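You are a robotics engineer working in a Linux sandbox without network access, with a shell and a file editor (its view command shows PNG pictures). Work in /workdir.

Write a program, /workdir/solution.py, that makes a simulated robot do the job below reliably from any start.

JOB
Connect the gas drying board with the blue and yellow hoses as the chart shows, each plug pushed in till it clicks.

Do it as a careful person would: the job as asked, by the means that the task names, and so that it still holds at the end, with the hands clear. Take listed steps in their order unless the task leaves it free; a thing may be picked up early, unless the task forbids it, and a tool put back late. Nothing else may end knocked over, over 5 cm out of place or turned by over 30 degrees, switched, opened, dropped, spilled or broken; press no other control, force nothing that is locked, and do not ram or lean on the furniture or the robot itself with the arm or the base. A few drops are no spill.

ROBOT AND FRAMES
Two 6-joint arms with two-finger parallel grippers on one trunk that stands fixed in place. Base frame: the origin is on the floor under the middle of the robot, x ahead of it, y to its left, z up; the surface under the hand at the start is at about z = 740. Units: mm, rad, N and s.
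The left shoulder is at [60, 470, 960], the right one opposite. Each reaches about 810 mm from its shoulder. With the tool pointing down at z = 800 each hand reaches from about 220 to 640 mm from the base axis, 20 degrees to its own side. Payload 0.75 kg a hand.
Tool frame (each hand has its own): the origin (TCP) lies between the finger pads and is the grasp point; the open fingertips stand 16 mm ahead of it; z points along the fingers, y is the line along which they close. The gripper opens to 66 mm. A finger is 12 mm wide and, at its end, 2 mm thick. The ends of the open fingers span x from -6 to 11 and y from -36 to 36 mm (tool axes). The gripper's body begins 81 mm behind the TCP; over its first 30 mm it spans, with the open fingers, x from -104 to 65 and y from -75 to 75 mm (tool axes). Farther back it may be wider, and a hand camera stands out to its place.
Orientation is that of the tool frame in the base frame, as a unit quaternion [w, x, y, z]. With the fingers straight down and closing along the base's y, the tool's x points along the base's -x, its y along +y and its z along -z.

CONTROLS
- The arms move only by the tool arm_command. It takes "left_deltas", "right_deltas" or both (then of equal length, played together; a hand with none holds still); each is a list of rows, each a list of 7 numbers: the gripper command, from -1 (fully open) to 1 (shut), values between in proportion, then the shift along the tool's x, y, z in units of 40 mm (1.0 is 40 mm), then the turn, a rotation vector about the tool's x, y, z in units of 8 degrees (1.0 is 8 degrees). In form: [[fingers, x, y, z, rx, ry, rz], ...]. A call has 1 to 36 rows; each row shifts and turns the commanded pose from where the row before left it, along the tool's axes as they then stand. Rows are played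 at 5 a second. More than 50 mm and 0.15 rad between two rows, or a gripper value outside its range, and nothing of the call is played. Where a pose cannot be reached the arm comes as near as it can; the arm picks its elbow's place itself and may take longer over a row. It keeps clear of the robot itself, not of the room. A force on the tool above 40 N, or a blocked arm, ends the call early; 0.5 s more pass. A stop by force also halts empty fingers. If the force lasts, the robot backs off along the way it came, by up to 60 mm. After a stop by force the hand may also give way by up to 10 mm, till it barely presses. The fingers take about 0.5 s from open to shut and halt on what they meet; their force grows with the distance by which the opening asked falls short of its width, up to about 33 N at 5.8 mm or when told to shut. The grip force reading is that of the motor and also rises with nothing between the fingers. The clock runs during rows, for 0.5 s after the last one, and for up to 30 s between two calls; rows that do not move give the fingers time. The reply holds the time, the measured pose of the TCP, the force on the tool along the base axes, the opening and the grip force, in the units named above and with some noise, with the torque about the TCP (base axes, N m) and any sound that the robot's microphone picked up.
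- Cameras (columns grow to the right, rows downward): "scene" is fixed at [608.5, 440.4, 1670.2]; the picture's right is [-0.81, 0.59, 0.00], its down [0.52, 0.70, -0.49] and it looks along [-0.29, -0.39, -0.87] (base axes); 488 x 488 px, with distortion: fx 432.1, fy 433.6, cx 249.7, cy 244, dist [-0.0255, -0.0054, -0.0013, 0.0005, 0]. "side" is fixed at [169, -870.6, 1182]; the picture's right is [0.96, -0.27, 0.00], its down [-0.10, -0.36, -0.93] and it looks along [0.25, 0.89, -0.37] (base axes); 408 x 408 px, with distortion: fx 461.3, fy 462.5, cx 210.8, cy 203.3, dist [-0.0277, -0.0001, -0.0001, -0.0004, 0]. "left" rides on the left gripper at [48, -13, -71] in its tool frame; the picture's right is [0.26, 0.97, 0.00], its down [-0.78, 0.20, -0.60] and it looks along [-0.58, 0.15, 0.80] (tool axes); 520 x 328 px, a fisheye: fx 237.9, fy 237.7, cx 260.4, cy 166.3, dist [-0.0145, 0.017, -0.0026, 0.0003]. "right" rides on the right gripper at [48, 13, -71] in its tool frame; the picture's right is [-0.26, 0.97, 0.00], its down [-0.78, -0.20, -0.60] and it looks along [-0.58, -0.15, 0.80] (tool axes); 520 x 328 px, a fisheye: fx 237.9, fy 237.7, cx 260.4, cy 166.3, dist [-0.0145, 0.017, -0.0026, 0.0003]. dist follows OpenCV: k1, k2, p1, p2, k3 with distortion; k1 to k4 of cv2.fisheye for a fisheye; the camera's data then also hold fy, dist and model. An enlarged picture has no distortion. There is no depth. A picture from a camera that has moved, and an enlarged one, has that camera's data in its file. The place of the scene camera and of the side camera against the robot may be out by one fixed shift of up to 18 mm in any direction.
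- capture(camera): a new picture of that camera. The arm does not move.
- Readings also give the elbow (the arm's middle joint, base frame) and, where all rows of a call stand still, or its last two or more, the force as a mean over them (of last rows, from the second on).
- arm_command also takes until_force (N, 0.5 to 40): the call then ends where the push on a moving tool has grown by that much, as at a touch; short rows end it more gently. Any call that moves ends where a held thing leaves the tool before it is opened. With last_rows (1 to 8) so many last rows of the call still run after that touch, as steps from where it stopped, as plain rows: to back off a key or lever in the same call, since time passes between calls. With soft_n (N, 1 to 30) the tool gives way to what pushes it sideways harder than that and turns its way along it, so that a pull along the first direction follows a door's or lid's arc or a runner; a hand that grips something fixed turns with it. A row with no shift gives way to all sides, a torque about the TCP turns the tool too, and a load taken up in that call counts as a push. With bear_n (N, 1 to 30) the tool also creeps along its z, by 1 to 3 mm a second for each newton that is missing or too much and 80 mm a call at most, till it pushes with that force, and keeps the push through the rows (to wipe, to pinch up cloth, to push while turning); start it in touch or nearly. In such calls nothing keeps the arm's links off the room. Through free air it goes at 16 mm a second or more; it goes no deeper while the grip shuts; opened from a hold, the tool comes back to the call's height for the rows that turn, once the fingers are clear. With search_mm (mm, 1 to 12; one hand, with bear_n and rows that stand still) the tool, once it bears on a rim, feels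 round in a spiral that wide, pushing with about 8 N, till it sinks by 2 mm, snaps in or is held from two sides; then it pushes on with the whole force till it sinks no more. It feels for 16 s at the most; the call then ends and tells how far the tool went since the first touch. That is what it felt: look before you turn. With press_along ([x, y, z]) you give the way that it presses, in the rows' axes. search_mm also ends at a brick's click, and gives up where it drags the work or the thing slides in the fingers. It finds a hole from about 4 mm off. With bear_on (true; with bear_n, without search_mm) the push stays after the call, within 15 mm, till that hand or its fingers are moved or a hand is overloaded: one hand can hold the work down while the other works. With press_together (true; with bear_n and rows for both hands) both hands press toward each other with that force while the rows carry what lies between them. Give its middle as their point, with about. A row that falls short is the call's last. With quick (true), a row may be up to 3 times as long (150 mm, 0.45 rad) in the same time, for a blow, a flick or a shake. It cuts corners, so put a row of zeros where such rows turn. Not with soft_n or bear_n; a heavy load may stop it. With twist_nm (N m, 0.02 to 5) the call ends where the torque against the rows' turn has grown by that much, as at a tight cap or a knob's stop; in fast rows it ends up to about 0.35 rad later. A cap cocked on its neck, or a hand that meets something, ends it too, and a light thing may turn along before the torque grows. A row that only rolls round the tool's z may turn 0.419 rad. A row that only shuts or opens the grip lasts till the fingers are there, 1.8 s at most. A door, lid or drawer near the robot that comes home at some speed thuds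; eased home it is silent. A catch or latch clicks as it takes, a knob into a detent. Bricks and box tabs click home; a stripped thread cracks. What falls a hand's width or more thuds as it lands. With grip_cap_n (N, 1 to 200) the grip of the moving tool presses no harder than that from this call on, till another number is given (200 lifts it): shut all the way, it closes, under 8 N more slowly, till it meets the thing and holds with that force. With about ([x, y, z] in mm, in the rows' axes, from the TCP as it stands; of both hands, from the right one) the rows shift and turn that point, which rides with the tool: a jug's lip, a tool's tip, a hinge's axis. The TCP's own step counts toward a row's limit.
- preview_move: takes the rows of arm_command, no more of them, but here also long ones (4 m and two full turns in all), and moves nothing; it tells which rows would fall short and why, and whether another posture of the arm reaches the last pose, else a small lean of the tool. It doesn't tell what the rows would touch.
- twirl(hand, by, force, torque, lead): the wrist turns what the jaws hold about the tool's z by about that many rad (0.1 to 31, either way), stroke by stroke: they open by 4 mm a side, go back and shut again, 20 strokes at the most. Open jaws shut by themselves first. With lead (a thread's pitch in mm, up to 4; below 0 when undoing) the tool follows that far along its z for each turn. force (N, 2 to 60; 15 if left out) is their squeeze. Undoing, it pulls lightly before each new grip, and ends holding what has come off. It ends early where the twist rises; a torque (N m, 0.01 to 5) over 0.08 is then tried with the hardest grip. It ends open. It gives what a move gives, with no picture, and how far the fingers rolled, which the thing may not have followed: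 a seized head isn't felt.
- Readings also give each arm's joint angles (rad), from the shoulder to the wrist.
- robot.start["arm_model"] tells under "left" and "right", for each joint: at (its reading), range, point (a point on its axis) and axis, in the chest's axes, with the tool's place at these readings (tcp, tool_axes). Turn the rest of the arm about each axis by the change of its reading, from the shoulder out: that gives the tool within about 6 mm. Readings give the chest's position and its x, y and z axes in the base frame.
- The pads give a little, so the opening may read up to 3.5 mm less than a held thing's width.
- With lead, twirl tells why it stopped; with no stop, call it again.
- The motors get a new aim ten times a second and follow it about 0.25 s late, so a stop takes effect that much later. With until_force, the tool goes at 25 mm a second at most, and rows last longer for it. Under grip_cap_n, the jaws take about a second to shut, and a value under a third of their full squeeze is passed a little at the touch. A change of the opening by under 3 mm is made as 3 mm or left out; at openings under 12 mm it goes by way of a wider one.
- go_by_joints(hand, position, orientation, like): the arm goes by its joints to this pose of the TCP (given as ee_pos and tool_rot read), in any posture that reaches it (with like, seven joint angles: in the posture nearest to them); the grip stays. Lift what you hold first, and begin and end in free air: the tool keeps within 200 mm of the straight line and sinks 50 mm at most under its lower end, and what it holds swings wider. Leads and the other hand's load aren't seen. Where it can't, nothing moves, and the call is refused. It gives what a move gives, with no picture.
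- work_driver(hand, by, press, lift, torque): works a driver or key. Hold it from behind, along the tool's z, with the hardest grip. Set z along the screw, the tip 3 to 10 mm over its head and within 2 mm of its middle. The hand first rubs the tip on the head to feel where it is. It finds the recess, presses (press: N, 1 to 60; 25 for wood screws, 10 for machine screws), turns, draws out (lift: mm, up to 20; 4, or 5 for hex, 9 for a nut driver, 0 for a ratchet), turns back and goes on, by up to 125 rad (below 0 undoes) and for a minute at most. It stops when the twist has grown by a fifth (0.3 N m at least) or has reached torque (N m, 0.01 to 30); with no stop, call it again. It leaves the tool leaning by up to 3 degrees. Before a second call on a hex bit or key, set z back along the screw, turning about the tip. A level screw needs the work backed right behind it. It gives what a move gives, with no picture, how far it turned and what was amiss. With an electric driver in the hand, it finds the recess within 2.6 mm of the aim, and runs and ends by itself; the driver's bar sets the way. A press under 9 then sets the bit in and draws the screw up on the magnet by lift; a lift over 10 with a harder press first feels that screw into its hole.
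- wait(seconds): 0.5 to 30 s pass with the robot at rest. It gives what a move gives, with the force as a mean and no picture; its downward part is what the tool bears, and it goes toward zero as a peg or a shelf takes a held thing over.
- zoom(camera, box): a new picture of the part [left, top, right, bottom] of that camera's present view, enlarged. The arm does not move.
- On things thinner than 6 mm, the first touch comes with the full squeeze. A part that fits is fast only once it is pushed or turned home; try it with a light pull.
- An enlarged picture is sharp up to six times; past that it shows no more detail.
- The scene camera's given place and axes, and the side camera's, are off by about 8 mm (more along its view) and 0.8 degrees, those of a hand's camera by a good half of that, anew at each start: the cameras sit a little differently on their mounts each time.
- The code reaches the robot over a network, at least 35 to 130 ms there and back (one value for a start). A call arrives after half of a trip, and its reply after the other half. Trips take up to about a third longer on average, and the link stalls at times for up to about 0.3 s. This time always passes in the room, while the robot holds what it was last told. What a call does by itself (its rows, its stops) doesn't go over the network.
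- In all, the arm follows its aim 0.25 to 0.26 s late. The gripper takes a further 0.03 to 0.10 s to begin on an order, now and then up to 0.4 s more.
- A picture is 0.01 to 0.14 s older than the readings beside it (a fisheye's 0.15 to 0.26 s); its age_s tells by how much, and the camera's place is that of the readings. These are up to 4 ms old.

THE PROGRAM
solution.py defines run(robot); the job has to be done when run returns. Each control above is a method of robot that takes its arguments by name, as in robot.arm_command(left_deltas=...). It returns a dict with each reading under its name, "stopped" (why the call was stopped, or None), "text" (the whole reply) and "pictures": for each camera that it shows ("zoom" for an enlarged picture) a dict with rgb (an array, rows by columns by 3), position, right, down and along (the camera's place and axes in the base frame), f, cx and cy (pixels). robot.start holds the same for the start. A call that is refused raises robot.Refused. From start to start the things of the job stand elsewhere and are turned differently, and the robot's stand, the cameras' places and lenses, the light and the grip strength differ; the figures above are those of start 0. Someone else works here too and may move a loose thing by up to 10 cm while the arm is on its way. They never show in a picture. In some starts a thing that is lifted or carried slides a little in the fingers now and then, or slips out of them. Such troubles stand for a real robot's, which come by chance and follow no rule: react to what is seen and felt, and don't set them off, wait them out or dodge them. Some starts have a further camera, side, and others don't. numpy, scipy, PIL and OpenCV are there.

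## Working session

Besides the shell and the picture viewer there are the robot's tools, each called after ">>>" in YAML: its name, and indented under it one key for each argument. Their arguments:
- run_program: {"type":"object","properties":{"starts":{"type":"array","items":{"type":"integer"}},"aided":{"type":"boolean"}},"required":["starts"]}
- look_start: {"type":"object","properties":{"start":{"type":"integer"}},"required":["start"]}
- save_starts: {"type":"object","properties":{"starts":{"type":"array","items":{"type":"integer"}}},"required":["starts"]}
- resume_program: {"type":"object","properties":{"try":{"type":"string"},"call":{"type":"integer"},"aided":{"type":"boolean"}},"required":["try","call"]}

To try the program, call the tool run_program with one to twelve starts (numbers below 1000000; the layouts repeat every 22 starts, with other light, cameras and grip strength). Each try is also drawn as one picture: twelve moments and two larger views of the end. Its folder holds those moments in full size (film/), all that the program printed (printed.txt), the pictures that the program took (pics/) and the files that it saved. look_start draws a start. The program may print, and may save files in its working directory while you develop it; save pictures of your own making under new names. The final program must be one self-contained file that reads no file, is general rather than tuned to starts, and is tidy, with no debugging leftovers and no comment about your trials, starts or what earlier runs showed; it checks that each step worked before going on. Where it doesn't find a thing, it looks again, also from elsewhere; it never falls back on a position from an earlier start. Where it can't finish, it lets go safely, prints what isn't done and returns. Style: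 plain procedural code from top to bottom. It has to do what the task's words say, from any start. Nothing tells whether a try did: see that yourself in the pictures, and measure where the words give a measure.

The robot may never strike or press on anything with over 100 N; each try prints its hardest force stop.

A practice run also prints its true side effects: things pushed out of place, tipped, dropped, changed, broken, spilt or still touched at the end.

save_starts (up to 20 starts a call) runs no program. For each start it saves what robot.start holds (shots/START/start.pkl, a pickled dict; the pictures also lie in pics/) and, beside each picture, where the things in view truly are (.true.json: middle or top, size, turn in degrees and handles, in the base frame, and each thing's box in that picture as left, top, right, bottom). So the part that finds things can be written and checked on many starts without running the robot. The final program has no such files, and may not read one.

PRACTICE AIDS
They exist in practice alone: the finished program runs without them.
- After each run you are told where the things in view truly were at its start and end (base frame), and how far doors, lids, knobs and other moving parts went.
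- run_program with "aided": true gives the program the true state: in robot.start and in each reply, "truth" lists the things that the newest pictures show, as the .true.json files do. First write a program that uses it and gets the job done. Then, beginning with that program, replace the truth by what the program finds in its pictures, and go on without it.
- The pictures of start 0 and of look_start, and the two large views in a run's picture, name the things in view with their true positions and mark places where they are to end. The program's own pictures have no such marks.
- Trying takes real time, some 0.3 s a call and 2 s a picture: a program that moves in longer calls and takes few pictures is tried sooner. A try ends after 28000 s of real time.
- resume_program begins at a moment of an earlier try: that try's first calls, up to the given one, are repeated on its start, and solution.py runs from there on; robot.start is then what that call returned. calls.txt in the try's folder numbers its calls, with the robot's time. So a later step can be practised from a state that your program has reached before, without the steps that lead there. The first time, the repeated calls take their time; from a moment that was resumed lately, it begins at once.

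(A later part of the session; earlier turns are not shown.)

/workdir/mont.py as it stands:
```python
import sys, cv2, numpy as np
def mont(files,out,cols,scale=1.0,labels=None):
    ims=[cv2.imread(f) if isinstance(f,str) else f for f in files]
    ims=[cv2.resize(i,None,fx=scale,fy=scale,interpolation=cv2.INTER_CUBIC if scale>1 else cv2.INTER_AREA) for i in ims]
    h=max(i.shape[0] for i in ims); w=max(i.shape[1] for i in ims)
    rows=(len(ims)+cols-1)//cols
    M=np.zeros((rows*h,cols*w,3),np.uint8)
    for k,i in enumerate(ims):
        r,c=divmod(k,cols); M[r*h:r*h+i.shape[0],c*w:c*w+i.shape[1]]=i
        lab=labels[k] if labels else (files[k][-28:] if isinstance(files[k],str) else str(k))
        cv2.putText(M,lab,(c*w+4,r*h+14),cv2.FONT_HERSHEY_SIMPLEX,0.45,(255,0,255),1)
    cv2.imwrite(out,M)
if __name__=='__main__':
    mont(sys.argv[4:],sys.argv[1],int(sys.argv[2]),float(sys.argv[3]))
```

```bash
cd /workdir && cat src/70_pick.py src/80_insert.py
```

```text
# ---------------------------------------------------------------- taking plugs

# A held plug points 55 degrees from the fingers toward the camera, which then sees its nose.
GRIP_TILT = 55 * DEG
GRIP_AXIS = -np.array([np.sin(GRIP_TILT), 0, np.cos(GRIP_TILT)])
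GRIP = np.array([2.0, 0, 8.5]) - 3 * GRIP_AXIS, frame_along(GRIP_AXIS, [0, 0, -1])


def grasp_pose(middle, axis, across):
    """The tool's pose for holding a plug, with the hand on the side that across points to."""
    return compose((middle, frame_along(axis, across)), invert(GRIP))


def table_grasps(hand, plug):
    """Ways to take a lying plug as (cost, twist, lean), the straightest first."""
    grasps = []
    for twist, lean in itertools.product(np.arange(-30, 31, 5) * DEG, np.arange(-20, 21, 5) * DEG):
        position, frame = table_grasp(plug, twist, lean)
        low, high = posture(hand, position, frame), posture(hand, position + 70 * UP, frame)
        if low is not None and high is not None and room_left(hand, low) > 0:
            grasps.append((np.hypot(twist, 0.8 * lean), twist, lean))
    return sorted(grasps)


def table_grasp(plug, twist, lean):
    axis = heading(azimuth_of(plug[1][:, 2]) + twist)
    return grasp_pose(plug[0], axis, turn(lean * axis) @ UP)


def see_again(robot, hand, plug, colour, extent):
    """The plug of this colour that lies nearest to where one was seen, or None."""
    view = look_at(robot, hand, plug[0], 0.45)
    found = [pose for pose, _, _ in plugs_on_table(view, colour, plug[0], (extent, extent))]
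    return min(found, key=lambda pose: np.linalg.norm(pose[0] - plug[0]), default=None)


def holds_plug(hand):
    return 10.5 < ARM[hand]["width"] < 15.5


def close_on_plug(robot, hand, opening):
    """Shut the fingers, and open them again unless a plug is between them."""
    grip(robot, hand, 0)
    ARM[hand]["held"] = GRIP
    note("closed", hand, ARM[hand]["width"])
    if not holds_plug(hand):
        grip(robot, hand, opening)
    return holds_plug(hand)


def pick_up(robot, hand, plug, colour):
    """Take a plug from the table; tells whether it is in the fingers."""
    set_opening(hand, 32)
    for height, extent in ((65, 30), (22, 12)):
        grasps = table_grasps(hand, plug)
        if not grasps:
            return False
        _, twist, lean = grasps[0]
        position, frame = table_grasp(plug, twist, lean)
        if height > 50:
            go(robot, {hand: reach(hand, position + height * UP, frame)})
        else:
            line_up(robot, hand, (position + height * UP, frame), -UP)
        plug = see_again(robot, hand, plug, colour, extent)
        if plug is None:
            return False
    set_opening(hand, 22 + 22 * abs(np.sin(twist)))
    if steer(robot, hand, GRIP[0], plug[0] + 10 * UP, table_grasp(plug, twist, lean)[1], -UP, 0.9) > 3:
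        return False
    advance(robot, hand, GRIP[0], -UP, apply(pose_now(hand), GRIP[0])[2] - plug[0][2] - 0.3)
    note("down", apply(pose_now(hand), GRIP[0]) - plug[0], ARM[hand]["force"])
    if not close_on_plug(robot, hand, 27):
        return False
    position, frame = pose_now(hand)
    go(robot, {hand: reach(hand, position + 35 * UP, frame)}, speed=12)
    see_held(robot, hand)
    return holds_plug(hand)


def held_outline(view, eye):
    """A plug's outline without the flanks that the fingers touch."""
    edges = plug_outline(view, eye)
    return edges[(np.hypot(edges[:, 0], edges[:, 1]) < 6.5) | (np.abs(edges[:, 2] - 1.4) > 10.4)]


def fit_held(view):
    """Find how the plug sits in the fingers; tells whether it was seen there."""
    hand = view["hand"]
    last = compose(invert(true_mount(hand)), ARM[hand]["held"])
    shifts = np.array([(x, y, z) for x in range(-6, 7, 2) for y in (-0.5, 0, 0.5) for z in np.arange(-12, 12.1, 0.4)])
    best = (0, last)
    for lean in np.arange(-30, 31, 6) * DEG:
        pose = last[0], last[1] @ about_y(lean)
        edges = moved(held_outline(view, invert(pose)[0]), pose)
        pixels = project(view, edges[:, None, :3] + shifts @ last[1].T)
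        scores = edge_strength(view, pixels, edge_pixels(view, edges)[1][:, None])[0].mean(axis=0)
        scores *= 1 - 0.3 * abs(lean) - 0.01 * np.linalg.norm(shifts, axis=1)
        if scores.max() > best[0]:
            best = scores.max(), (pose[0] + last[1] @ shifts[scores.argmax()], pose[1])
    x, _, share = fit_outline([view], held_outline, lambda _, x: compose(best[1], nudge(np.r_[x, 0])),
                              np.array([2, 0.6, 2, 0.015, 0.07]), (4, 3, 2.5, 2, 2))
    if share > 0.35:
        ARM[hand]["held"] = compose(true_mount(hand), best[1], nudge(np.r_[x, 0]))
    note("held", hand, share, best[0], *in_grip(hand))
    return share > 0.35


def in_grip(hand):
    """The held plug's shift and turn from where it is best held."""
    shift, spin = compose(invert(GRIP), ARM[hand]["held"])
    return shift, rotvec_of(spin)


def see_held(robot, hand):
    return holds_plug(hand) and fit_held(look_at(robot, hand, apply(pose_now(hand), GRIP[0]), 0.45))


def hanging_plug(view, colour, around, extent):
    """The pose of the plug that hangs within the extent of a place, with its x axis toward the camera, or None."""
    eye = camera_of(view)[0]
    back, distance = heading(azimuth_of(eye - around)), np.linalg.norm(eye - around)
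    line = np.arange(-extent, extent + 1, 1.5)
    depths = np.linspace(-extent, extent, 2 * int(np.ceil(extent / distance / 0.1)) + 1)
    middles = around + np.array(list(itertools.product(depths, line, line))) @ np.array([back, np.cross(UP, back), UP])
    axes = np.array([turn(lean * DEG * back) @ UP for lean in range(-40, 41, 8)])
    guesses = plug_guesses(view, colour, middles, axes, 0.7)[:3]
    starts = [(around, UP)] + [(middle, lean) for middle, axis, _ in guesses for lean in (axis, UP)]
    reaches = np.geomspace(max(2.5 * view["focal"][0] / distance, 2.5), 2, 5)
    fits = [fit_plug([view], (eye + scale * (middle - eye), frame_along(axis, back)),
                     (0.06 * distance, 3, 3, 0.15, 0.15), reaches)
            for middle, axis in starts for scale in (0.76, 0.84, 0.92, 1, 1.1)]
    plug, share = max(fits, key=lambda fit: fit[1])
    note("hanging", len(guesses), share, plug[0], plug[1][:, 2], np.array([fit[1] for fit in fits]).reshape(-1, 5).max(axis=1))
    return plug if guesses and share > 0.45 else None


def hanging_grasp(plug, azimuth):
    """The tool's pose for taking a hanging plug; the fingers put right what it leans to their sides."""
    lean = np.clip(plug[1][:, 2] @ heading(azimuth), -0.35, 0.35)
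    return grasp_pose(plug[0], UP + lean * heading(azimuth), -heading(azimuth))


def easy_azimuth(hand, place, wanted):
    """The azimuth nearest to the wanted one from which the hand comes easily to an upright plug."""
    def cost(azimuth):
        ends = [posture(hand, *upright(GRIP, place + TIP - back * heading(azimuth), azimuth)) for back in (0, 70)]
        return np.inf if any(q is None for q in ends) else abs(azimuth - wanted) + 4 * max(0.65 - min(q[4] for q in ends), 0)

    return min([wanted, *np.arange(-100, 101, 5) * DEG], key=cost)


def find_hanging(robot, hand, place, colour, azimuth):
    """Look for a plug that hangs near a place, from a little higher and then from elsewhere."""
    set_opening(hand, FULL_OPENING)
    for back, aside, higher in ((110, 0, 30), (130, 45, 50), (130, -45, 20)):
        tip = place + TIP - back * heading(azimuth) + aside * heading(azimuth + np.pi / 2) + higher * UP
        go(robot, {hand: reach(hand, *upright(GRIP, tip, azimuth))})
        if not holds_plug(OTHER[hand]):
            break
        plug = hanging_plug(look_at(robot, hand, place, 0.55), colour, place, 75)
        if plug is not None:
            return plug
    return None


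def close_in(robot, hand, plug, colour, azimuth):
    """Come up to a hanging plug until two looks at it agree; gives its pose, or None."""
    set_opening(hand, 36)
    for back, extent in ((50, 24), (20, 14), (20, 14), (20, 14)):
        position, frame = hanging_grasp(plug, azimuth)
        line_up(robot, hand, (position - back * heading(azimuth), frame), heading(azimuth))
        last, plug = plug, hanging_plug(look_at(robot, hand, plug[0], 0.45), colour, plug[0], extent)
        if plug is None or (back < 30 and np.linalg.norm(plug[0] - last[0]) < 5):
            return plug
    return None


def catch(robot, hand, place, colour):
    """Take the plug that hangs near this place; tells whether it is in the fingers."""
    azimuth = easy_azimuth(hand, place, -SIDE[hand] * 30 * DEG)
    plug = find_hanging(robot, hand, place, colour, azimuth)
    plug = plug and close_in(robot, hand, plug, colour, azimuth)
    if plug is None:
        return False
    if steer(robot, hand, GRIP[0], plug[0], hanging_grasp(plug, azimuth)[1], heading(azimuth), 1.3) > 4:
        return False
    if close_on_plug(robot, hand, 36):
        see_held(robot, hand)
    return holds_plug(hand)


# ---------------------------------------------------------------- plugging in


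def socket_place(socket):
    return apply(WORLD["board"], SOCKETS[socket])


def upright(held, tip, azimuth):
    """The tool's pose that has a held plug upright with its tip at this place."""
    return compose((tip - TIP, frame_along(UP, -heading(azimuth))), invert(held))


def socket_approaches(hand, socket, held=GRIP):
    """Azimuths from which this hand can fill a socket as (cost, azimuth), the easiest first."""
    ways = []
    for slant in np.arange(-60, 61, 5) * DEG:
        azimuth = WORLD["place"][2] + slant
        low, high = [posture(hand, *upright(held, socket_place(socket) + z * UP, azimuth)) for z in (-14, 60)]
        if low is not None and high is not None and room_left(hand, low) > 0:
            bend, wrist = low[2] - ARM[hand]["crank"], min(low[4], high[4])
            cost = slant ** 2 + 2 * ramp(-bend, -1.0, -0.45) + ramp(-wrist, -0.6, -0.3) + ramp(-room_left(hand, low), -8, 0)
            ways.append((cost, azimuth))
    return sorted(ways)


def held_tip(hand):
    return apply(ARM[hand]["held"], TIP)


def tip_now(hand):
    return apply(pose_now(hand), held_tip(hand))


def socket_in(view, socket):
    """A socket's place as the arm that took this picture has it."""
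    board = sight_board(view)
    note("socket", socket, board is not None)
    return socket_place(socket) if board is None else apply(compose(camera_of(view), board), SOCKETS[socket])


def sight_socket(robot, hand, socket):
    """Look at the held plug and the socket together; gives the socket's place, or None if the plug isn't seen."""
    view = look_at(robot, hand, tip_now(hand), 0.6)
    place = socket_in(view, socket)
    if not holds_plug(hand) or not fit_held(view):
        return None
    note("tip", tip_now(hand) - place)
    return place


STIFFNESS = np.array([70, 240, 240, 60, 60, 9]) * 1000.0
GENTLY = (8, 11, 13, 15)
FIRMLY = (8, 13, 18, 22, 25, 28, 31, 34)
# Heights of a plug's tip over its socket's rim.
IN_HOLE, STANDING, HOME = -2.5, -6.0, -13.0


def command(robot, hand, angles):
    """Take the command straight to these joint readings, wherever the arm itself gets."""
    step = angles - ARM[hand]["command"]
    return step_on(robot, hand, step, np.abs(step).max() / 0.012, rest=3)


def wiggle(robot, hand):
    """Turn the held plug to and fro about its axis, which frees it and the joints from their friction."""
    (position, frame), pivot = pose_now(hand), tip_now(hand)
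    spins = [about_z(4 * DEG * np.sin(phase)) for phase in np.linspace(0, 2 * np.pi, 13)]
    path = [inverse(hand, pivot + spin @ (position - pivot), spin @ frame) for spin in spins]
    if any(q is None for q in path):
        return True
    return play(robot, {hand: ARM[hand]["command"] + np.array(path[1:]) - path[0]}, rest=3)


def bear(robot, hand, place, direction, forces, lowest=-np.inf):
    """Bend the soft joints so that the held plug bears along a socket's axis with one force after another.

    It ends at a click, at the lowest height, or where the nose is not in the hole; then the joints are eased.
    """
    arm, first, clicks = ARM[hand], tip_now(hand), WORLD["clicks"]
    start, slopes, push = arm["command"], jacobian(hand, first), np.zeros(3)
    follow = np.linalg.solve(slopes, np.r_[direction, 0, 0, 0])
    for force in forces:
        felt = arm["force"]
        push += np.clip(force + felt @ direction, 0, 7) * direction + 0.5 * (felt - np.clip(felt, -2, 2)) * [1, 1, 0]
        gone = (tip_now(hand) - first) @ direction
        played = command(robot, hand, start + gone * follow + slopes[:3].T @ push / STIFFNESS)
        note("bear", force, arm["force"], tip_now(hand) - place, WORLD["clicks"] - clicks)
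        if played and force >= 18 and WORLD["clicks"] == clicks and (tip_now(hand) - place)[2] < IN_HOLE:
            played = wiggle(robot, hand)
            note("wiggle", force, arm["force"], tip_now(hand) - place, WORLD["clicks"] - clicks)
        height = (tip_now(hand) - place)[2]
        if not played or WORLD["clicks"] > clicks or height < lowest or (force > 12 and height > IN_HOLE):
            break
    command(robot, hand, arm["read"] + arm["sag"])


def set_in(robot, hand, socket, azimuth):
    """Bring the nose of the held plug down into a socket from above; gives the socket's place, or None."""
    if not line_up(robot, hand, upright(ARM[hand]["held"], socket_place(socket) + 15 * UP, azimuth), -UP):
        return None
    for height, tolerance in ((8, 1.0), (2.5, 0.6)):
        place = sight_socket(robot, hand, socket)
        if place is None:
            return None
        frame = upright(ARM[hand]["held"], place, azimuth)[1]
        aside = steer(robot, hand, held_tip(hand), place + height * UP, frame, -UP, tolerance)
        note("steer", aside, tip_now(hand) - place)
    if aside > 1.6 or not advance(robot, hand, held_tip(hand), -UP, (tip_now(hand) - place)[2] + 7):
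        return None
    note("sunk", tip_now(hand) - place, ARM[hand]["force"])
    return place


def draw_back(robot, hand):
    """Open the fingers a little and draw them back along themselves."""
    grip(robot, hand, 27)
    position, frame = pose_now(hand)
    go(robot, {hand: reach(hand, position - 80 * frame[:, 2], frame)}, speed=20)


def take_standing(robot, hand, socket, depth, azimuth):
    """Take the plug that stands this deep in a socket, from near by; gives the socket's place, or None."""
    position, frame = upright(GRIP, socket_place(socket) + depth * UP, azimuth)
    set_opening(hand, 27)
    if not line_up(robot, hand, (position - 22 * frame[:, 2], frame), frame[:, 2]):
        return None
    place = socket_in(look_at(robot, hand, socket_place(socket), 0.6), socket)
    if steer(robot, hand, GRIP[0], place + depth * UP - TIP, frame, frame[:, 2], 1.0) > 3:
        return None
    if not close_on_plug(robot, hand, 27):
        return None
    WORLD["standing"] = None
    see_held(robot, hand)
    return place


def regrip(robot, hand, socket, azimuth):
    """Take a new hold of the plug if it stands in the socket; gives the socket's place, or None."""
    place = sight_socket(robot, hand, socket)
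    if place is None or (tip_now(hand) - place)[2] > STANDING:
        return None
    WORLD["standing"] = hand, socket, max((tip_now(hand) - place)[2], HOME + 3)
    grip(robot, hand, 27)
    return take_standing(robot, *WORLD["standing"], azimuth)


def plug_in(robot, hand, socket, azimuth):
    """Push the held plug into a socket from above it; tells whether it clicked, else it is drawn out again."""
    clicks = WORLD["clicks"]
    place = set_in(robot, hand, socket, azimuth)
    for direction in (-UP, -UP, -UP, UP):
        if place is None or WORLD["clicks"] > clicks:
            break
        bear(robot, hand, place, direction, FIRMLY)
        if direction[2] < 0 and WORLD["clicks"] == clicks:
            place = regrip(robot, hand, socket, azimuth)
    return WORLD["clicks"] > clicks and holds_plug(hand)
```

```bash
cd /workdir && cat src/90_job.py
```

```text
# ---------------------------------------------------------------- the job

# The chart's hoses, those at the back and in the middle first.
CHART = [
    ("blue", "SILICA OUT", "SIEVE IN"),
    ("yellow", "CARBON OUT", "OUTLET CELL"),
    ("yellow", "AIR B", "CARBON IN"),
    ("blue", "METER OUT", "SILICA IN"),
    ("blue", "AIR A", "METER IN"),
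    ("blue", "SIEVE OUT", "FILTER IN"),
    ("blue", "FILTER OUT", "OUTLET OVEN"),
]
TOO_HARD = 1.7


def effort(hand, socket):
    """How hard it is for a hand to fill a socket."""
    ways = socket_approaches(hand, socket)
    return ways[0][0] if ways else 9.0


def first_move(sockets):
    """The hand that plugs in first where both hold the hose, and its socket."""
    own = dict(zip(HANDS, sorted(sockets, key=lambda socket: -SOCKETS[socket][1])))
    for hand in HANDS:
        if effort(hand, own[hand]) > TOO_HARD:
            return OTHER[hand], own[hand]
    lower = min(HANDS, key=lambda hand: pose_now(hand)[0][2])
    return lower, own[lower]


def fetch_hose(robot, colour, sockets):
    """Take a hose of this colour from the table by one of its plugs; tells whether one was found."""
    near = "left" if sum(SOCKETS[socket][1] for socket in sockets) >= 0 else "right"
    for (ahead, aside), hand in itertools.product(((40, 320), (-70, 280), (150, 300), (40, 450)), (near, OTHER[near])):
        park(robot, OTHER[hand])
        choices = []
        for plug in look_over_hoses(robot, hand, colour, ahead, aside):
            grasps = table_grasps(hand, plug)
            if grasps:
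                misses = sum(np.linalg.norm(plug[0] - place) < 15 for place in WORLD["missed"])
                choices.append((grasps[0][0] + abs(plug[0][0] - 450) / 1000 + misses, plug))
        if choices:
            plug = min(choices, key=lambda choice: choice[0])[1]
            if not pick_up(robot, hand, plug, colour):
                WORLD["missed"].append(plug[0])
            return True
    return False


def held_high(hand, place, azimuth):
    """Joint angles that have the held plug upright at or near a place, and from about this azimuth."""
    return reach(hand, *upright(ARM[hand]["held"], place + TIP, easy_azimuth(hand, place, azimuth)))


def take_other_end(robot, holder, colour, slant):
    """Hold a hose up so that its other plug hangs between the arms, and take that with the free hand."""
    catcher, board, inward = OTHER[holder], WORLD["board"][0], -SIDE[holder] * slant
    park(robot, catcher)
    position, frame = pose_now(holder)
    middle = np.array([np.clip(board[0] - 20, 340, 400), board[1] / 2 + SIDE[holder] * 20, TABLE_Z + 485])
    over = position - 60 * unit(frame[:, 2] * [1, 1, 0]) * off_the_board(position)
    over = np.array([np.clip(over[0], board[0] - 10, board[0] + 40), over[1], TABLE_Z + 390])
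    hoist = [raised(holder, 140), reach(holder, over, frame), held_high(holder, over + 95 * UP, inward)]
    way = (hoist if position[2] < over[2] else []) + [held_high(holder, middle, inward)]
    go(robot, *[{holder: q} for q in way], speed=22)
    if holds_plug(holder):
        position, frame = pose_now(holder)
        catch(robot, catcher, position + 45 * unit(frame[:, 2] * [1, 1, 0]) - 240 * UP, colour)


def carry(robot, hand, socket):
    """Bring the held plug over a socket, with the other hand beside it if that holds the hose too.

    Gives the azimuth from which the socket is to be filled, or None.
    """
    other, place, held = OTHER[hand], socket_place(socket), ARM[hand]["held"]
    ways = socket_approaches(hand, socket, held)
    if not ways:
        return None
    azimuth, height = ways[0][1], tip_now(hand)[2] - place[2]
    lift = {hand: raised(hand, 215)}
    over = {hand: reach(hand, *upright(held, np.r_[place[:2], TABLE_Z + 190], azimuth))}
    low = {hand: reach(hand, *upright(held, place + 40 * UP, azimuth))}
    if holds_plug(other):
        beside = place + about_z(azimuth) @ [-10, SIDE[other] * 130, 0]
        beside[2], facing = max(place[2] + 130, TABLE_Z + 215), azimuth - SIDE[other] * 70 * DEG
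        low[other] = over[other] = held_high(other, beside, facing)
        if pose_now(other)[0][2] > pose_now(hand)[0][2] + 180:
            over[other] = held_high(other, np.r_[beside[:2], TABLE_Z + 340], facing)
        elif pose_now(hand)[0][2] > pose_now(other)[0][2] + 180:
            over[hand] = reach(hand, *upright(held, np.r_[place[:2], TABLE_Z + 320], azimuth))
    else:
        park(robot, other)
    there = np.linalg.norm((tip_now(hand) - place)[:2]) < 25 and height < 60
    return azimuth if go(robot, *([low] if there else [lift, over, low]), speed=22) else None


def fill(robot, hand, socket):
    """Plug the held plug into a socket and leave it there."""
    azimuth = carry(robot, hand, socket)
    if azimuth is not None and plug_in(robot, hand, socket, azimuth):
        WORLD["plugged"].append(socket)
        draw_back(robot, hand)
        park(robot, hand)


def take_out(robot, hand, socket, depth):
    """Take the plug that stands this deep in a socket out of it; tells whether it came."""
    ways = socket_approaches(hand, socket)
    if not ways:
        return False
    position, frame = upright(GRIP, socket_place(socket) + depth * UP, ways[0][1])
    behind = position - 70 * frame[:, 2]
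    if not holds_plug(OTHER[hand]):
        park(robot, OTHER[hand])
    set_opening(hand, 27)
    go(robot, {hand: raised(hand, 250)}, {hand: reach(hand, np.r_[behind[:2], TABLE_Z + 250], frame)},
       {hand: reach(hand, behind, frame)}, speed=25)
    for _ in range(3):
        place = take_standing(robot, hand, socket, depth, ways[0][1])
        if place is not None:
            bear(robot, hand, place, UP, FIRMLY)
            note("out", tip_now(hand) - place)
            if (tip_now(hand) - place)[2] > IN_HOLE:
                return True
        draw_back(robot, hand)
    return False


def hand_over(robot, giver, sockets):
    """Pass a hose's free plug to the other hand, by standing it loosely in an empty socket."""
    taker, anchor = OTHER[giver], next(socket for socket in sockets if socket in WORLD["plugged"])
    spare = min((socket for socket in SOCKETS if socket not in WORLD["plugged"]),
                key=lambda socket: effort(giver, socket) + effort(taker, socket)
                + 3 * ramp(np.linalg.norm(SOCKETS[socket] - SOCKETS[anchor]), 130, 230) + SOCKETS[socket][0] / 150)
    note("spare", spare)
    azimuth = carry(robot, giver, spare)
    place = None if azimuth is None else set_in(robot, giver, spare, azimuth)
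    if place is None:
        return
    bear(robot, giver, place, -UP, GENTLY, STANDING)
    depth = (tip_now(giver) - place)[2]
    if depth < STANDING + 1:
        WORLD["standing"] = taker, spare, depth
        draw_back(robot, giver)


def lay_down(robot, hand):
    """Lay the hose that hangs from this hand on the table beside the board."""
    outward = WORLD["board"][1][:, 1] * SIDE[hand]
    middle = apply(WORLD["board"], np.array([0, SIDE[hand] * 260, PLUG_RADIUS + 12]))
    position, frame = grasp_pose(middle, outward, UP)
    over = [position + 120 * outward + height * UP for height in (400, 280)]
    go(robot, {hand: raised(hand, 420)}, *[{hand: reach(hand, place, frame)} for place in over + [position]], speed=22)


def let_go(robot, anchored):
    """Empty the hands: a hose that is plugged in at one end is left hanging, a loose one is laid on the table."""
    holders = sorted((hand for hand in HANDS if holds_plug(hand)), key=lambda hand: pose_now(hand)[0][2])
    for hand in holders:
        if not anchored and hand == holders[-1]:
            lay_down(robot, hand)
        draw_back(robot, hand)
        park(robot, hand)


def connect(robot, colour, sockets):
    """Take whatever step is next until a hose joins these two sockets, or nothing more helps."""
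    slants = itertools.cycle(np.array([45, 25, 65]) * DEG)
    for _ in range(24):
        empty = [socket for socket in sockets if socket not in WORLD["plugged"]]
        holders = [hand for hand in HANDS if holds_plug(hand)]
        note("-----", empty, holders)
        if not empty:
            break
        if WORLD["standing"]:
            take_out(robot, *WORLD["standing"])
            WORLD["standing"] = None
        elif not holders and len(empty) == 2:
            if not fetch_hose(robot, colour, sockets):
                break
        elif not holders:
            seated = next(socket for socket in sockets if socket not in empty)
            if take_out(robot, min(HANDS, key=lambda hand: effort(hand, seated)), seated, HOME):
                WORLD["plugged"].remove(seated)
        elif len(holders) < len(empty):
            take_other_end(robot, holders[0], colour, next(slants))
        elif len(holders) == 2:
            fill(robot, *first_move(empty))
        elif effort(holders[0], empty[0]) <= TOO_HARD:
            fill(robot, holders[0], empty[0])
        else:
            hand_over(robot, holders[0], sockets)
    let_go(robot, any(socket in WORLD["plugged"] for socket in sockets))


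def undone():
    """The chart's hoses that are not yet in at both ends."""
    return [(colour, sockets) for colour, *sockets in CHART if not set(sockets) <= set(WORLD["plugged"])]


def colour_over(view, board, socket, colour):
    """The share of a seated plug's body that shows this colour; board is the board's pose in the camera."""
    middle, axis = apply(board, SOCKETS[socket] + HOME * UP - TIP), board[1][:, 2]
    spots = 0.8 * PLUG_PATTERN[:15]
    pixels = project(view, middle + spots[:, :1] * axis + spots[:, 1:2] * unit(np.cross(axis, middle)))
    return sample(colour_map(view["rgb"], colour), pixels[None]).mean()


def inspect(robot):
    """Look at the board from the front, and count a socket as empty again where no picture shows its plug."""
    sights = []
    for hand in HANDS:
        side = SIDE[hand]
        park(robot, OTHER[hand])
        set_opening(hand, FULL_OPENING)
        for slant, tilt, across in ((10, 40, 80), (45, 35, 40)):
            target = apply(WORLD["board"], np.array([40.0, side * across, 90]))
            q = aimed(hand, target, tool_frame(WORLD["place"][2] - side * slant * DEG, tilt * DEG), 300)
            if q is not None and go(robot, {hand: q}):
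                view = look_at(robot, hand, target, 0.6)
                sights.append((view, sight_board(view) or compose(invert(camera_of(view)), WORLD["board"])))
        park(robot, hand)
    for colour, *sockets in CHART:
        for socket in set(sockets) & set(WORLD["plugged"]):
            shares = [colour_over(view, board, socket, colour) for view, board in sights]
            note("seen", socket, np.array(shares))
            if len(shares) > 2 and max(shares) < 0.4:
                WORLD["plugged"].remove(socket)


def run(robot):
    WORLD.update(sightings=[], plugged=[], missed=[], standing=None, clicks=0)
    read_arms(robot)
    for hand in HANDS:
        reset_command(robot, hand, ARM[hand]["read"])
    if not find_board(robot) or not all(calibrate_arm(robot, hand) for hand in HANDS):
        print("Not done: the board was not found, so no hose is connected.")
        return
    for _ in range(2):
        for colour, sockets in undone():
            note("=====", colour, sockets)
            connect(robot, colour, sockets)
            snap(robot)
        inspect(robot)
        if not undone():
            return
    for colour, sockets in undone():
        print(f"Not done: the {colour} hose from {sockets[0]} to {sockets[1]}.")
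```

```bash
cd /workdir && cat t37.py t38.py rp.py lg.py pics.py sm2.py mkr.sh p2.py; ls runs | tail -30; ls runs/030_start9 runs/030_start9/pics | head -80
```

```text
import rp,sys,numpy as np,pickle,lg
for run in sys.argv[1:]:
    out=[]
    def hook(G):
        tl=G['top_look']; la=G['look_at']; on=[0]
        def top_look(r):
            on[0]=[]; tl(r); out.append(on[0]); on[0]=0
        def look_at(*a):
            v=la(*a)
            if on[0]!=0: on[0].append(v)
            return v
        G['top_look']=top_look; G['look_at']=look_at
    G=rp.replay(run,hook=hook); G['WORLD'].pop('rec'); pickle.dump((out,G['ARM'],G['WORLD']),open(f'v/drop_{run}.pkl','wb'))
import lg,pickle,glob,numpy as np,time
from mont import mont
np.set_printoptions(suppress=True,precision=2,linewidth=220)
G=lg.src(); G['note']=lambda *a:print('   ',*[np.round(x,2) if not isinstance(x,str) else x for x in a]); ims=[];lab=[]
for f in sorted(glob.glob('v/drop_030*.pkl')):
    out,A,W=pickle.load(open(f,'rb')); G['ARM'].update(A); G['WORLD'].update(W)
    for k,views in enumerate(out):
        t=time.time(); print(f,k,[G['sight_board'](v) is not None for v in views]); P=G['fallen_plugs'](views,'blue'); print('   t',time.time()-t)
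        im=lg.draw(G,views[0],None,1)
        for p in P:
            pc=G['compose'](G['invert'](G['camera_of'](views[0])),p); im=lg.draw(G,views[0],G['moved'](G['plug_outline'](0,G['invert'](pc)[0]),pc),1,(0,0,255),im)
        ims.append(im[60:400]);lab.append(f[10:-4])
mont(ims,'v/a.png',3,0.9,lab)
"""replay a run through a program; hook(G) may patch; returns G"""
import lg, numpy as np
np.set_printoptions(precision=2,suppress=True,linewidth=200)
def replay(run,prog=None,upto=None,hook=None):
    if prog is None:
        G={}; s=open(f'/workdir/runs/{run}/solution.py').read(); s=s[:s.index('# ---- dev only')]; exec(compile(s,'SOL','exec'),G)
    else: G=lg.src(open(prog).read()+open('/workdir/dbg0.py').read() if prog else open('/workdir/dbg0.py').read())
    R=lg.Replay(run,upto); G['R']=R
    class N:
        n=property(lambda s:R.i)
    G['WORLD']['rec']=N()
    if hook: hook(G)
    try: G['run'](R)
    except lg.End as e: print(e)
    return G
import pickle, cv2, numpy as np, glob
def load(run):
    L=pickle.load(open(f'/workdir/runs/{run}/log.pkl','rb'))
    return L
def dec(reply):
    r=dict(reply); r['pictures']={c:dict(p,rgb=cv2.imdecode(np.frombuffer(p['rgb'],np.uint8),1)) for c,p in reply.get('pictures',{}).items()}
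    return r
def src(extra=''):
    g={}
    exec(compile(''.join(open(f).read() for f in sorted(glob.glob('/workdir/src/*.py')))+extra,'SRC','exec'),g)
    g['WORLD'].update(sightings=[], plugged=[], missed=[], standing=None, clicks=0); g.setdefault('note',lambda *a:None)
    return g
class Fake:
    def __init__(s,start): s.start=start
def views(G,run,keep=None):
    """replay readings; yields (index, name, kwargs, view)"""
    L=load(run); G['read_arms'](Fake(dec(L[0][2]))); out=[]
    for i,(n,k,r) in enumerate(L):
        if isinstance(r,tuple): continue
        G['take_readings'](r)
        if n in('capture','zoom') and k['camera'] in('left','right') and (keep is None or i in keep):
            p=list(dec(r)['pictures'].values())[0]
            v=G['make_view'](k['camera'],p); v['i']=i; v['width']=G['ARM'][k['camera']]['width']; out.append(v)
    return out
def draw(G,view,edges=None,scale=2,col=(0,255,0),im=None,gamma=1):
    if im is None:
        im=(255*(view['rgb']/255)**gamma).astype(np.uint8)[:,:,::-1]
        im=cv2.resize(im,None,fx=scale,fy=scale,interpolation=cv2.INTER_CUBIC)
    if edges is not None and len(edges):
        px=G['project'](view,edges[:,:3])
        for p,z in zip((px+0.5)*scale-0.5,edges[:,2]):
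            if z>10 and abs(p).max()<1e4: cv2.circle(im,(int(p[0]*16),int(p[1]*16)),14,col,-1,cv2.LINE_AA,4)
    return im
class End(Exception): pass
class Replay:
    class Refused(Exception): pass
    def __init__(s,run,upto=None): s.L=load(run); s.start=dec(s.L[0][2]); s.i=0; s.upto=upto or len(s.L)-1
    def __getattr__(s,n):
        def f(**k):
            if s.i>=s.upto: raise End('end of log')
            s.i+=1; m,kk,r=s.L[s.i]
            if m!=n: raise End(f'call {s.i}: log has {m}, program asks {n}')
            if isinstance(r,tuple): raise s.Refused(r[1])
            return dec(r)
        return f
"""pics.py out cols scale run:call run:call ... (call numbers)"""
import sys,lg,cv2,numpy as np
from mont import mont
ims=[];lab=[];C={}
for a in sys.argv[4:]:
    run,calls=a.split(':')
    L=C.setdefault(run,None) or lg.load(run); C[run]=L
    for c in calls.split(','):
        c=int(c)
        while not (isinstance(L[c][2],dict) and L[c][2]['pictures']): c+=1
        rgb=list(lg.dec(L[c][2])['pictures'].values())[0]['rgb']
        ims.append((255*(rgb[:,:,::-1]/255.)**0.75).astype(np.uint8)); lab.append(f'{run[4:]}:{c}')
mont(ims,sys.argv[1],int(sys.argv[2]),float(sys.argv[3]),lab)
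"""sm2.py run... : one line per run; only the hoses with something unusual"""
import sys,re,subprocess,glob
runs=[r[5:] for a in sys.argv[1:] for r in sorted(glob.glob('runs/'+a+'*'))]
for run in runs:
    out=subprocess.run(['python','sm.py',run],capture_output=True,text=True).stdout.split('\n')
    txt='\n'.join(out); ck=re.findall(r'click(\d+w?)',txt)
    print(out[0],len(ck),'clicks',' '.join(ck))
    for l in out[1:]:
        n=l.count('|')-2*l.count('spare')+l.count('spare')*0
        if l and (n not in(5,) or re.search('<<|NOCLICK|UNSEEN|slid|closed',l)): print('    ',l[:400])
#!/bin/sh
# mkr.sh run call patch.py : the run's own code + patch, resumed
cd /workdir && python - "$@" <<'PY'
import sys
run,call,patch=sys.argv[1:4]
s=open(f'runs/{run}/solution.py').read(); s=s[:s.index('# ---- dev only')]
open('solution.py','w').write(s+f"\nRESUME=('{run}',{call})\n"+open(patch).read()+open('dbg.py').read())
PY
class Done(Exception): pass
def wiggle(robot, hand, place, angle):
    arm = ARM[hand]
    position, frame = pose_now(hand)
    pivot = tip_now(hand)
    here = inverse(hand, position, frame)
    path = [arm["command"] + inverse(hand, pivot + about_z(a) @ (position - pivot), about_z(a) @ frame) - here
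            for a in angle * np.sin(np.linspace(0, 2 * np.pi, 13)[1:])]
    return play(robot, {hand: path}, rest=2)
def bear(robot, hand, place, direction, forces, lowest=-np.inf):
    arm, first, clicks = ARM[hand], tip_now(hand), WORLD["clicks"]
    start, slopes, push = arm["command"], jacobian(hand, first), np.zeros(3)
    follow = np.linalg.solve(slopes, np.r_[direction, 0, 0, 0])
    for force in forces:
        felt = arm["force"]
        push += np.clip(force + felt @ direction, 0, 7) * direction + 0.5 * (felt - np.clip(felt, -2, 2)) * [1, 1, 0]
        gone = (tip_now(hand) - first) @ direction
        played = command(robot, hand, start + gone * follow + slopes[:3].T @ push / STIFFNESS)
        note("bear", force, arm["force"], tip_now(hand) - place, WORLD["clicks"] - clicks)
        if WORLD['rec'].n >= RESUME[1] and played and WORLD["clicks"] == clicks and force >= 22:
            played = wiggle(robot, hand, place, 4 * DEG)
            note("wiggle", force, arm["force"], tip_now(hand) - place, WORLD["clicks"] - clicks)
        height = (tip_now(hand) - place)[2]
        if not played or WORLD["clicks"] > clicks or height < lowest or (force > 12 and height > IN_HOLE):
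            break
    command(robot, hand, arm["read"] + arm["sag"])
    if WORLD['rec'].n >= RESUME[1]:
        see_held(robot, hand)
        raise Done
_r0 = run
def run(robot):
    try: _r0(robot)
    except Done: pass
022_start18
023_start18
024_start12
025_start12
025_start7
026_start1
026_start17
026_start19
026_start2
026_start20
026_start7
027_start44
027_start47
027_start52
027_start53
027_start57
027_start59
028_start59
029_start48
029_start49
029_start50
029_start54
029_start55
029_start58
029_start60
029_start62
029_start65
030_start13
030_start15
030_start9
runs/030_start9:
calls.txt
film
film.png
log.pkl
notes.txt
pics
printed.txt
solution.py

runs/030_start9/pics:
000_left.json
000_left.png
000_right.json
000_right.png
000_scene.json
000_scene.png
000_side.json
000_side.png
006_left.json
006_left.png
009_left.json
009_left.png
011_left.json
011_left.png
014_left.json
014_left.png
016_left.json
016_left.png
019_left.json
019_left.png
021_left.json
021_left.png
025_right.json
025_right.png
028_right.json
028_right.png
030_right.json
030_right.png
033_right.json
033_right.png
035_right.json
035_right.png
038_right.json
038_right.png
043_zoom.json
043_zoom.png
046_zoom.json
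046_zoom.png
048_zoom.json
048_zoom.png
057_zoom.json
057_zoom.png
064_zoom.json
064_zoom.png
067_zoom.json
067_zoom.png
069_zoom.json
069_zoom.png
074_zoom.json
074_zoom.png
078_zoom.json
078_zoom.png
080_zoom.json
080_zoom.png
099_zoom.json
099_zoom.png
101_zoom.json
101_zoom.png
120_zoom.json
120_zoom.png
122_zoom.json
122_zoom.png
125_zoom.json
125_zoom.png
131_zoom.json
131_zoom.png
137_zoom.json
137_zoom.png
139_zoom.json
```

```bash
cd /workdir && python t38.py 2>&1 | cut -c1-170 | head -80
```

```text
v/drop_030_start13.pkl 0 [True, True]
    fallen [ -9.78 -47.25  49.04] [421.77  81.53 789.04] [ 0.93  0.36 -0.02] 1.2 0.62
    fallen [44.82  8.01 10.61] [470.   142.43 750.61] [ 0.4  -0.66 -0.64] 0.99 0.49
    fallen [29.58 10.67 30.95] [454.55 143.4  770.95] [-0.49 -0.56  0.67] 0.95 0.24
   t 0.5344388484954834
v/drop_030_start13.pkl 1 [True, True]
    fallen [ -70.74 -110.53    8.16] [368.1   11.91 748.16] [0.45 0.89 0.03] 1.2 0.61
    fallen [ -9.03 -47.96  47.38] [422.6   80.84 787.38] [0.82 0.51 0.26] 1.09 0.51
    fallen [ 40.48 -17.37  17.31] [468.48 116.66 757.31] [-0.53  0.7   0.48] 1.0 0.4
    fallen [ 24.87 -12.83  37.5 ] [452.46 119.47 777.5 ] [ 0.56  0.04 -0.83] 0.89 0.36
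    fallen [17.22  7.06 33.87] [442.69 138.4  773.87] [ 0.58 -0.05 -0.81] 0.84 0.5
    fallen [34.03  2.2  16.85] [459.93 135.41 756.85] [-0.59 -0.08  0.81] 0.74 0.36
    fallen [-32.94 -18.52  94.34] [395.63 107.49 834.34] [-0.66  0.22  0.72] 0.69 0.26
    fallen [ -80.08 -108.88   27.93] [358.63  12.53 767.93] [-0.19  0.75  0.64] 0.68 0.22
    fallen [101.85 -85.75 101.67] [536.95  55.39 841.67] [ 0.84 -0.5  -0.2 ] 0.63 0.25
   t 0.6492433547973633
v/drop_030_start13.pkl 2 [True, True]
    fallen [ -70.31 -110.95    7.19] [368.65  11.5  747.19] [0.46 0.89 0.02] 1.21 0.62
    fallen [-123.54   92.81    7.12] [293.5  208.24 747.12] [ 0.22 -0.97 -0.04] 1.19 0.64
    fallen [ -4.98 -48.93  51.97] [426.82  80.29 791.97] [ 0.71  0.59 -0.38] 1.05 0.55
    fallen [ 42.2  -18.29  15.42] [470.38 115.89 755.42] [ 0.22  0.93 -0.31] 0.93 0.44
    fallen [-127.95   91.74   27.59] [289.23 206.69 767.59] [-0.07 -0.77  0.64] 0.91 0.27
    fallen [ -6.16 -33.71  72.63] [423.99  95.28 812.63] [ 0.41 -0.33 -0.85] 0.88 0.23
    fallen [-35.68 -22.93 100.92] [393.47 102.77 840.92] [ 0.62  0.08 -0.78] 0.85 0.32
    fallen [ 27.03 -16.    34.23] [455.04 116.51 774.23] [-0.61  0.68  0.39] 0.84 0.35
    fallen [21.13  6.42 28.76] [446.73 138.16 768.76] [ 0.62 -0.17 -0.77] 0.82 0.27
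    fallen [ 15.01 -25.98  51.92] [444.18 105.28 791.92] [-0.45  0.66  0.61] 0.81 0.32
    fallen [100.1  -86.18 102.42] [535.34  54.73 842.42] [ 0.84 -0.49 -0.22] 0.7 0.29
    fallen [ 98.37  86.61 100.22] [514.76 226.3  840.22] [-0.61 -0.37  0.7 ] 0.68 0.35
    fallen [ -79.39 -104.1    31.22] [358.87  17.32 771.22] [ 0.41 -0.47 -0.78] 0.66 0.21
    fallen [ 21.67 -54.63  33.65] [453.94  77.52 773.65] [ 0.25 -0.44 -0.86] 0.64 0.39
    fallen [-17.7  -51.9   69.17] [414.51  75.94 809.17] [ 0.23 -0.41 -0.88] 0.57 0.27
    fallen [ 46.26 -45.09   8.03] [477.34  89.7  748.03] [-0.47  0.17  0.87] 0.57 0.32
    fallen [52.89 -4.68  5.47] [479.52 130.59 745.47] [-0.18 -0.89 -0.42] 0.55 0.22
    fallen [-35.52  23.62 117.41] [388.54 149.06 857.41] [ 0.38  0.39 -0.84] 0.52 0.18
    fallen [-128.24   66.59   47.7 ] [291.69 181.66 787.7 ] [ 0.2  -0.1  -0.97] 0.51 0.23
   t 0.8855020999908447
v/drop_030_start15.pkl 0 [True, True]
    fallen [102.02 -86.35 107.52] [573.46 -94.61 847.52] [-0.56  0.41 -0.72] 0.7 0.32
   t 0.3923466205596924
v/drop_030_start15.pkl 1 [True, True]
    fallen [-35.16 -19.65  49.1 ] [429.65 -43.77 789.1 ] [0.59 0.81 0.05] 1.19 0.59
    fallen [-57.23  14.07  17.49] [403.92 -12.74 757.49] [ 0.77 -0.34  0.54] 1.17 0.55
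    fallen [-42.39 -15.9   61.61] [422.04 -40.85 801.61] [ 0.68  0.67 -0.29] 0.78 0.32
    fallen [-16.84  -8.75  16.64] [446.62 -30.88 756.64] [0.43 0.87 0.24] 0.68 0.27
    fallen [-55.86 -13.09  79.65] [408.34 -39.57 819.65] [ 0.5   0.1  -0.86] 0.57 0.19
   t 0.5834605693817139
v/drop_030_start15.pkl 2 [True, True]
    fallen [-30.82   2.04  44.14] [431.62 -21.82 784.14] [0.51 0.84 0.15] 1.18 0.66
    fallen [-59.08 123.87   8.57] [389.87  96.07 748.57] [ 0.25 -0.96  0.16] 1.14 0.61
    fallen [-27.55 -55.96  46.03] [441.37 -79.09 786.03] [0.36 0.93 0.06] 1.12 0.56
    fallen [-68.12  57.16  29.52] [388.37  28.76 769.52] [-0.11 -0.77  0.63] 1.03 0.44
    fallen [-67.37 112.94  30.44] [382.86  84.27 770.44] [ 0.37  0.29 -0.88] 0.93 0.37
    fallen [-63.77 -17.71 108.18] [401.09 -45.15 848.18] [ 0.61  0.34 -0.72] 0.92 0.23
    fallen [-89.51  67.11  89.02] [366.    36.25 829.02] [ 0.1  -0.57  0.81] 0.82 0.17
    fallen [-19.05 -60.37  25.56] [450.31 -82.52 765.56] [-0.19  0.44  0.88] 0.79 0.33
    fallen [-37.38 -57.71  64.04] [431.8  -81.93 804.04] [ 0.4  -0.45 -0.8 ] 0.75 0.24
    fallen [101.25  89.19 104.62] [553.08  79.59 844.62] [-0.06 -0.51 -0.86] 0.71 0.25
    fallen [53.89 93.53  8.57] [505.53  78.59 748.57] [-0.37 -0.04  0.93] 0.69 0.34
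    fallen [101.04 -82.24 100.97] [572.09 -90.78 840.97] [-0.29 -0.1   0.95] 0.68 0.3
    fallen [-71.03  15.68 104.99] [390.14 -12.78 844.99] [-0.28  0.49  0.83] 0.68 0.21
    fallen [-19.6   10.65  25.32] [441.81 -12.01 765.32] [0.44 0.81 0.39] 0.64 0.39
    fallen [-41.08   5.71  59.62] [421.01 -19.33 799.62] [ 0.7   0.23 -0.68] 0.63 0.35
    fallen [-81.11  35.73  62.25] [377.87   6.01 802.25] [-0.34  0.31  0.89] 0.62 0.24
    fallen [-53.5   41.1   58.36] [404.7   14.44 798.36] [ 0.38  0.32 -0.87] 0.56 0.23
    fallen [20.08 71.01 46.86] [474.47  52.42 786.86] [ 0.65  0.44 -0.62] 0.54 0.28
    fallen [-100.67   47.92  113.11] [357.06  15.93 853.11] [-0.54  0.12  0.84] 0.52 0.18
   t 0.9540085792541504
v/drop_030_start9.pkl 0 [True, True]
    fallen [39.42 40.05 32.27] [392.27  21.   772.27] [-0.24  0.54  0.81] 1.03 0.57
    fallen [44.71 38.06 15.74] [397.62  19.15 755.74] [-0.33 -0.33  0.88] 0.77 0.32
    fallen [ 98.05 -87.26 102.15] [ 454.43 -104.63  842.15] [ 0.67 -0.63 -0.4 ] 0.58 0.21
   t 0.3719210624694824
v/drop_030_start9.pkl 1 [True, True]
    fallen [43.87 16.71 11.83] [397.4   -2.28 751.83] [-0.15 -0.93  0.32] 1.08 0.35
    fallen [-3.4   1.48 17.9 ] [350.58 -18.8  757.9 ] [ 1.   -0.08 -0.03] 1.02 0.53
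    fallen [46.02 49.79 29.97] [398.64  30.86 769.97] [-0.36  0.56  0.75] 0.92 0.57
    fallen [28.83 24.13 33.1 ] [382.16   4.72 773.1 ] [-0.52 -0.53  0.67] 0.89 0.34
    fallen [35.22 48.53 44.85] [387.87  29.3  784.85] [ 0.5  -0.15 -0.85] 0.79 0.38
    fallen [ 31.21 -94.21  31.02] [ 387.82 -113.5   771.02] [ 0.63 -0.51 -0.59] 0.7 0.19
```

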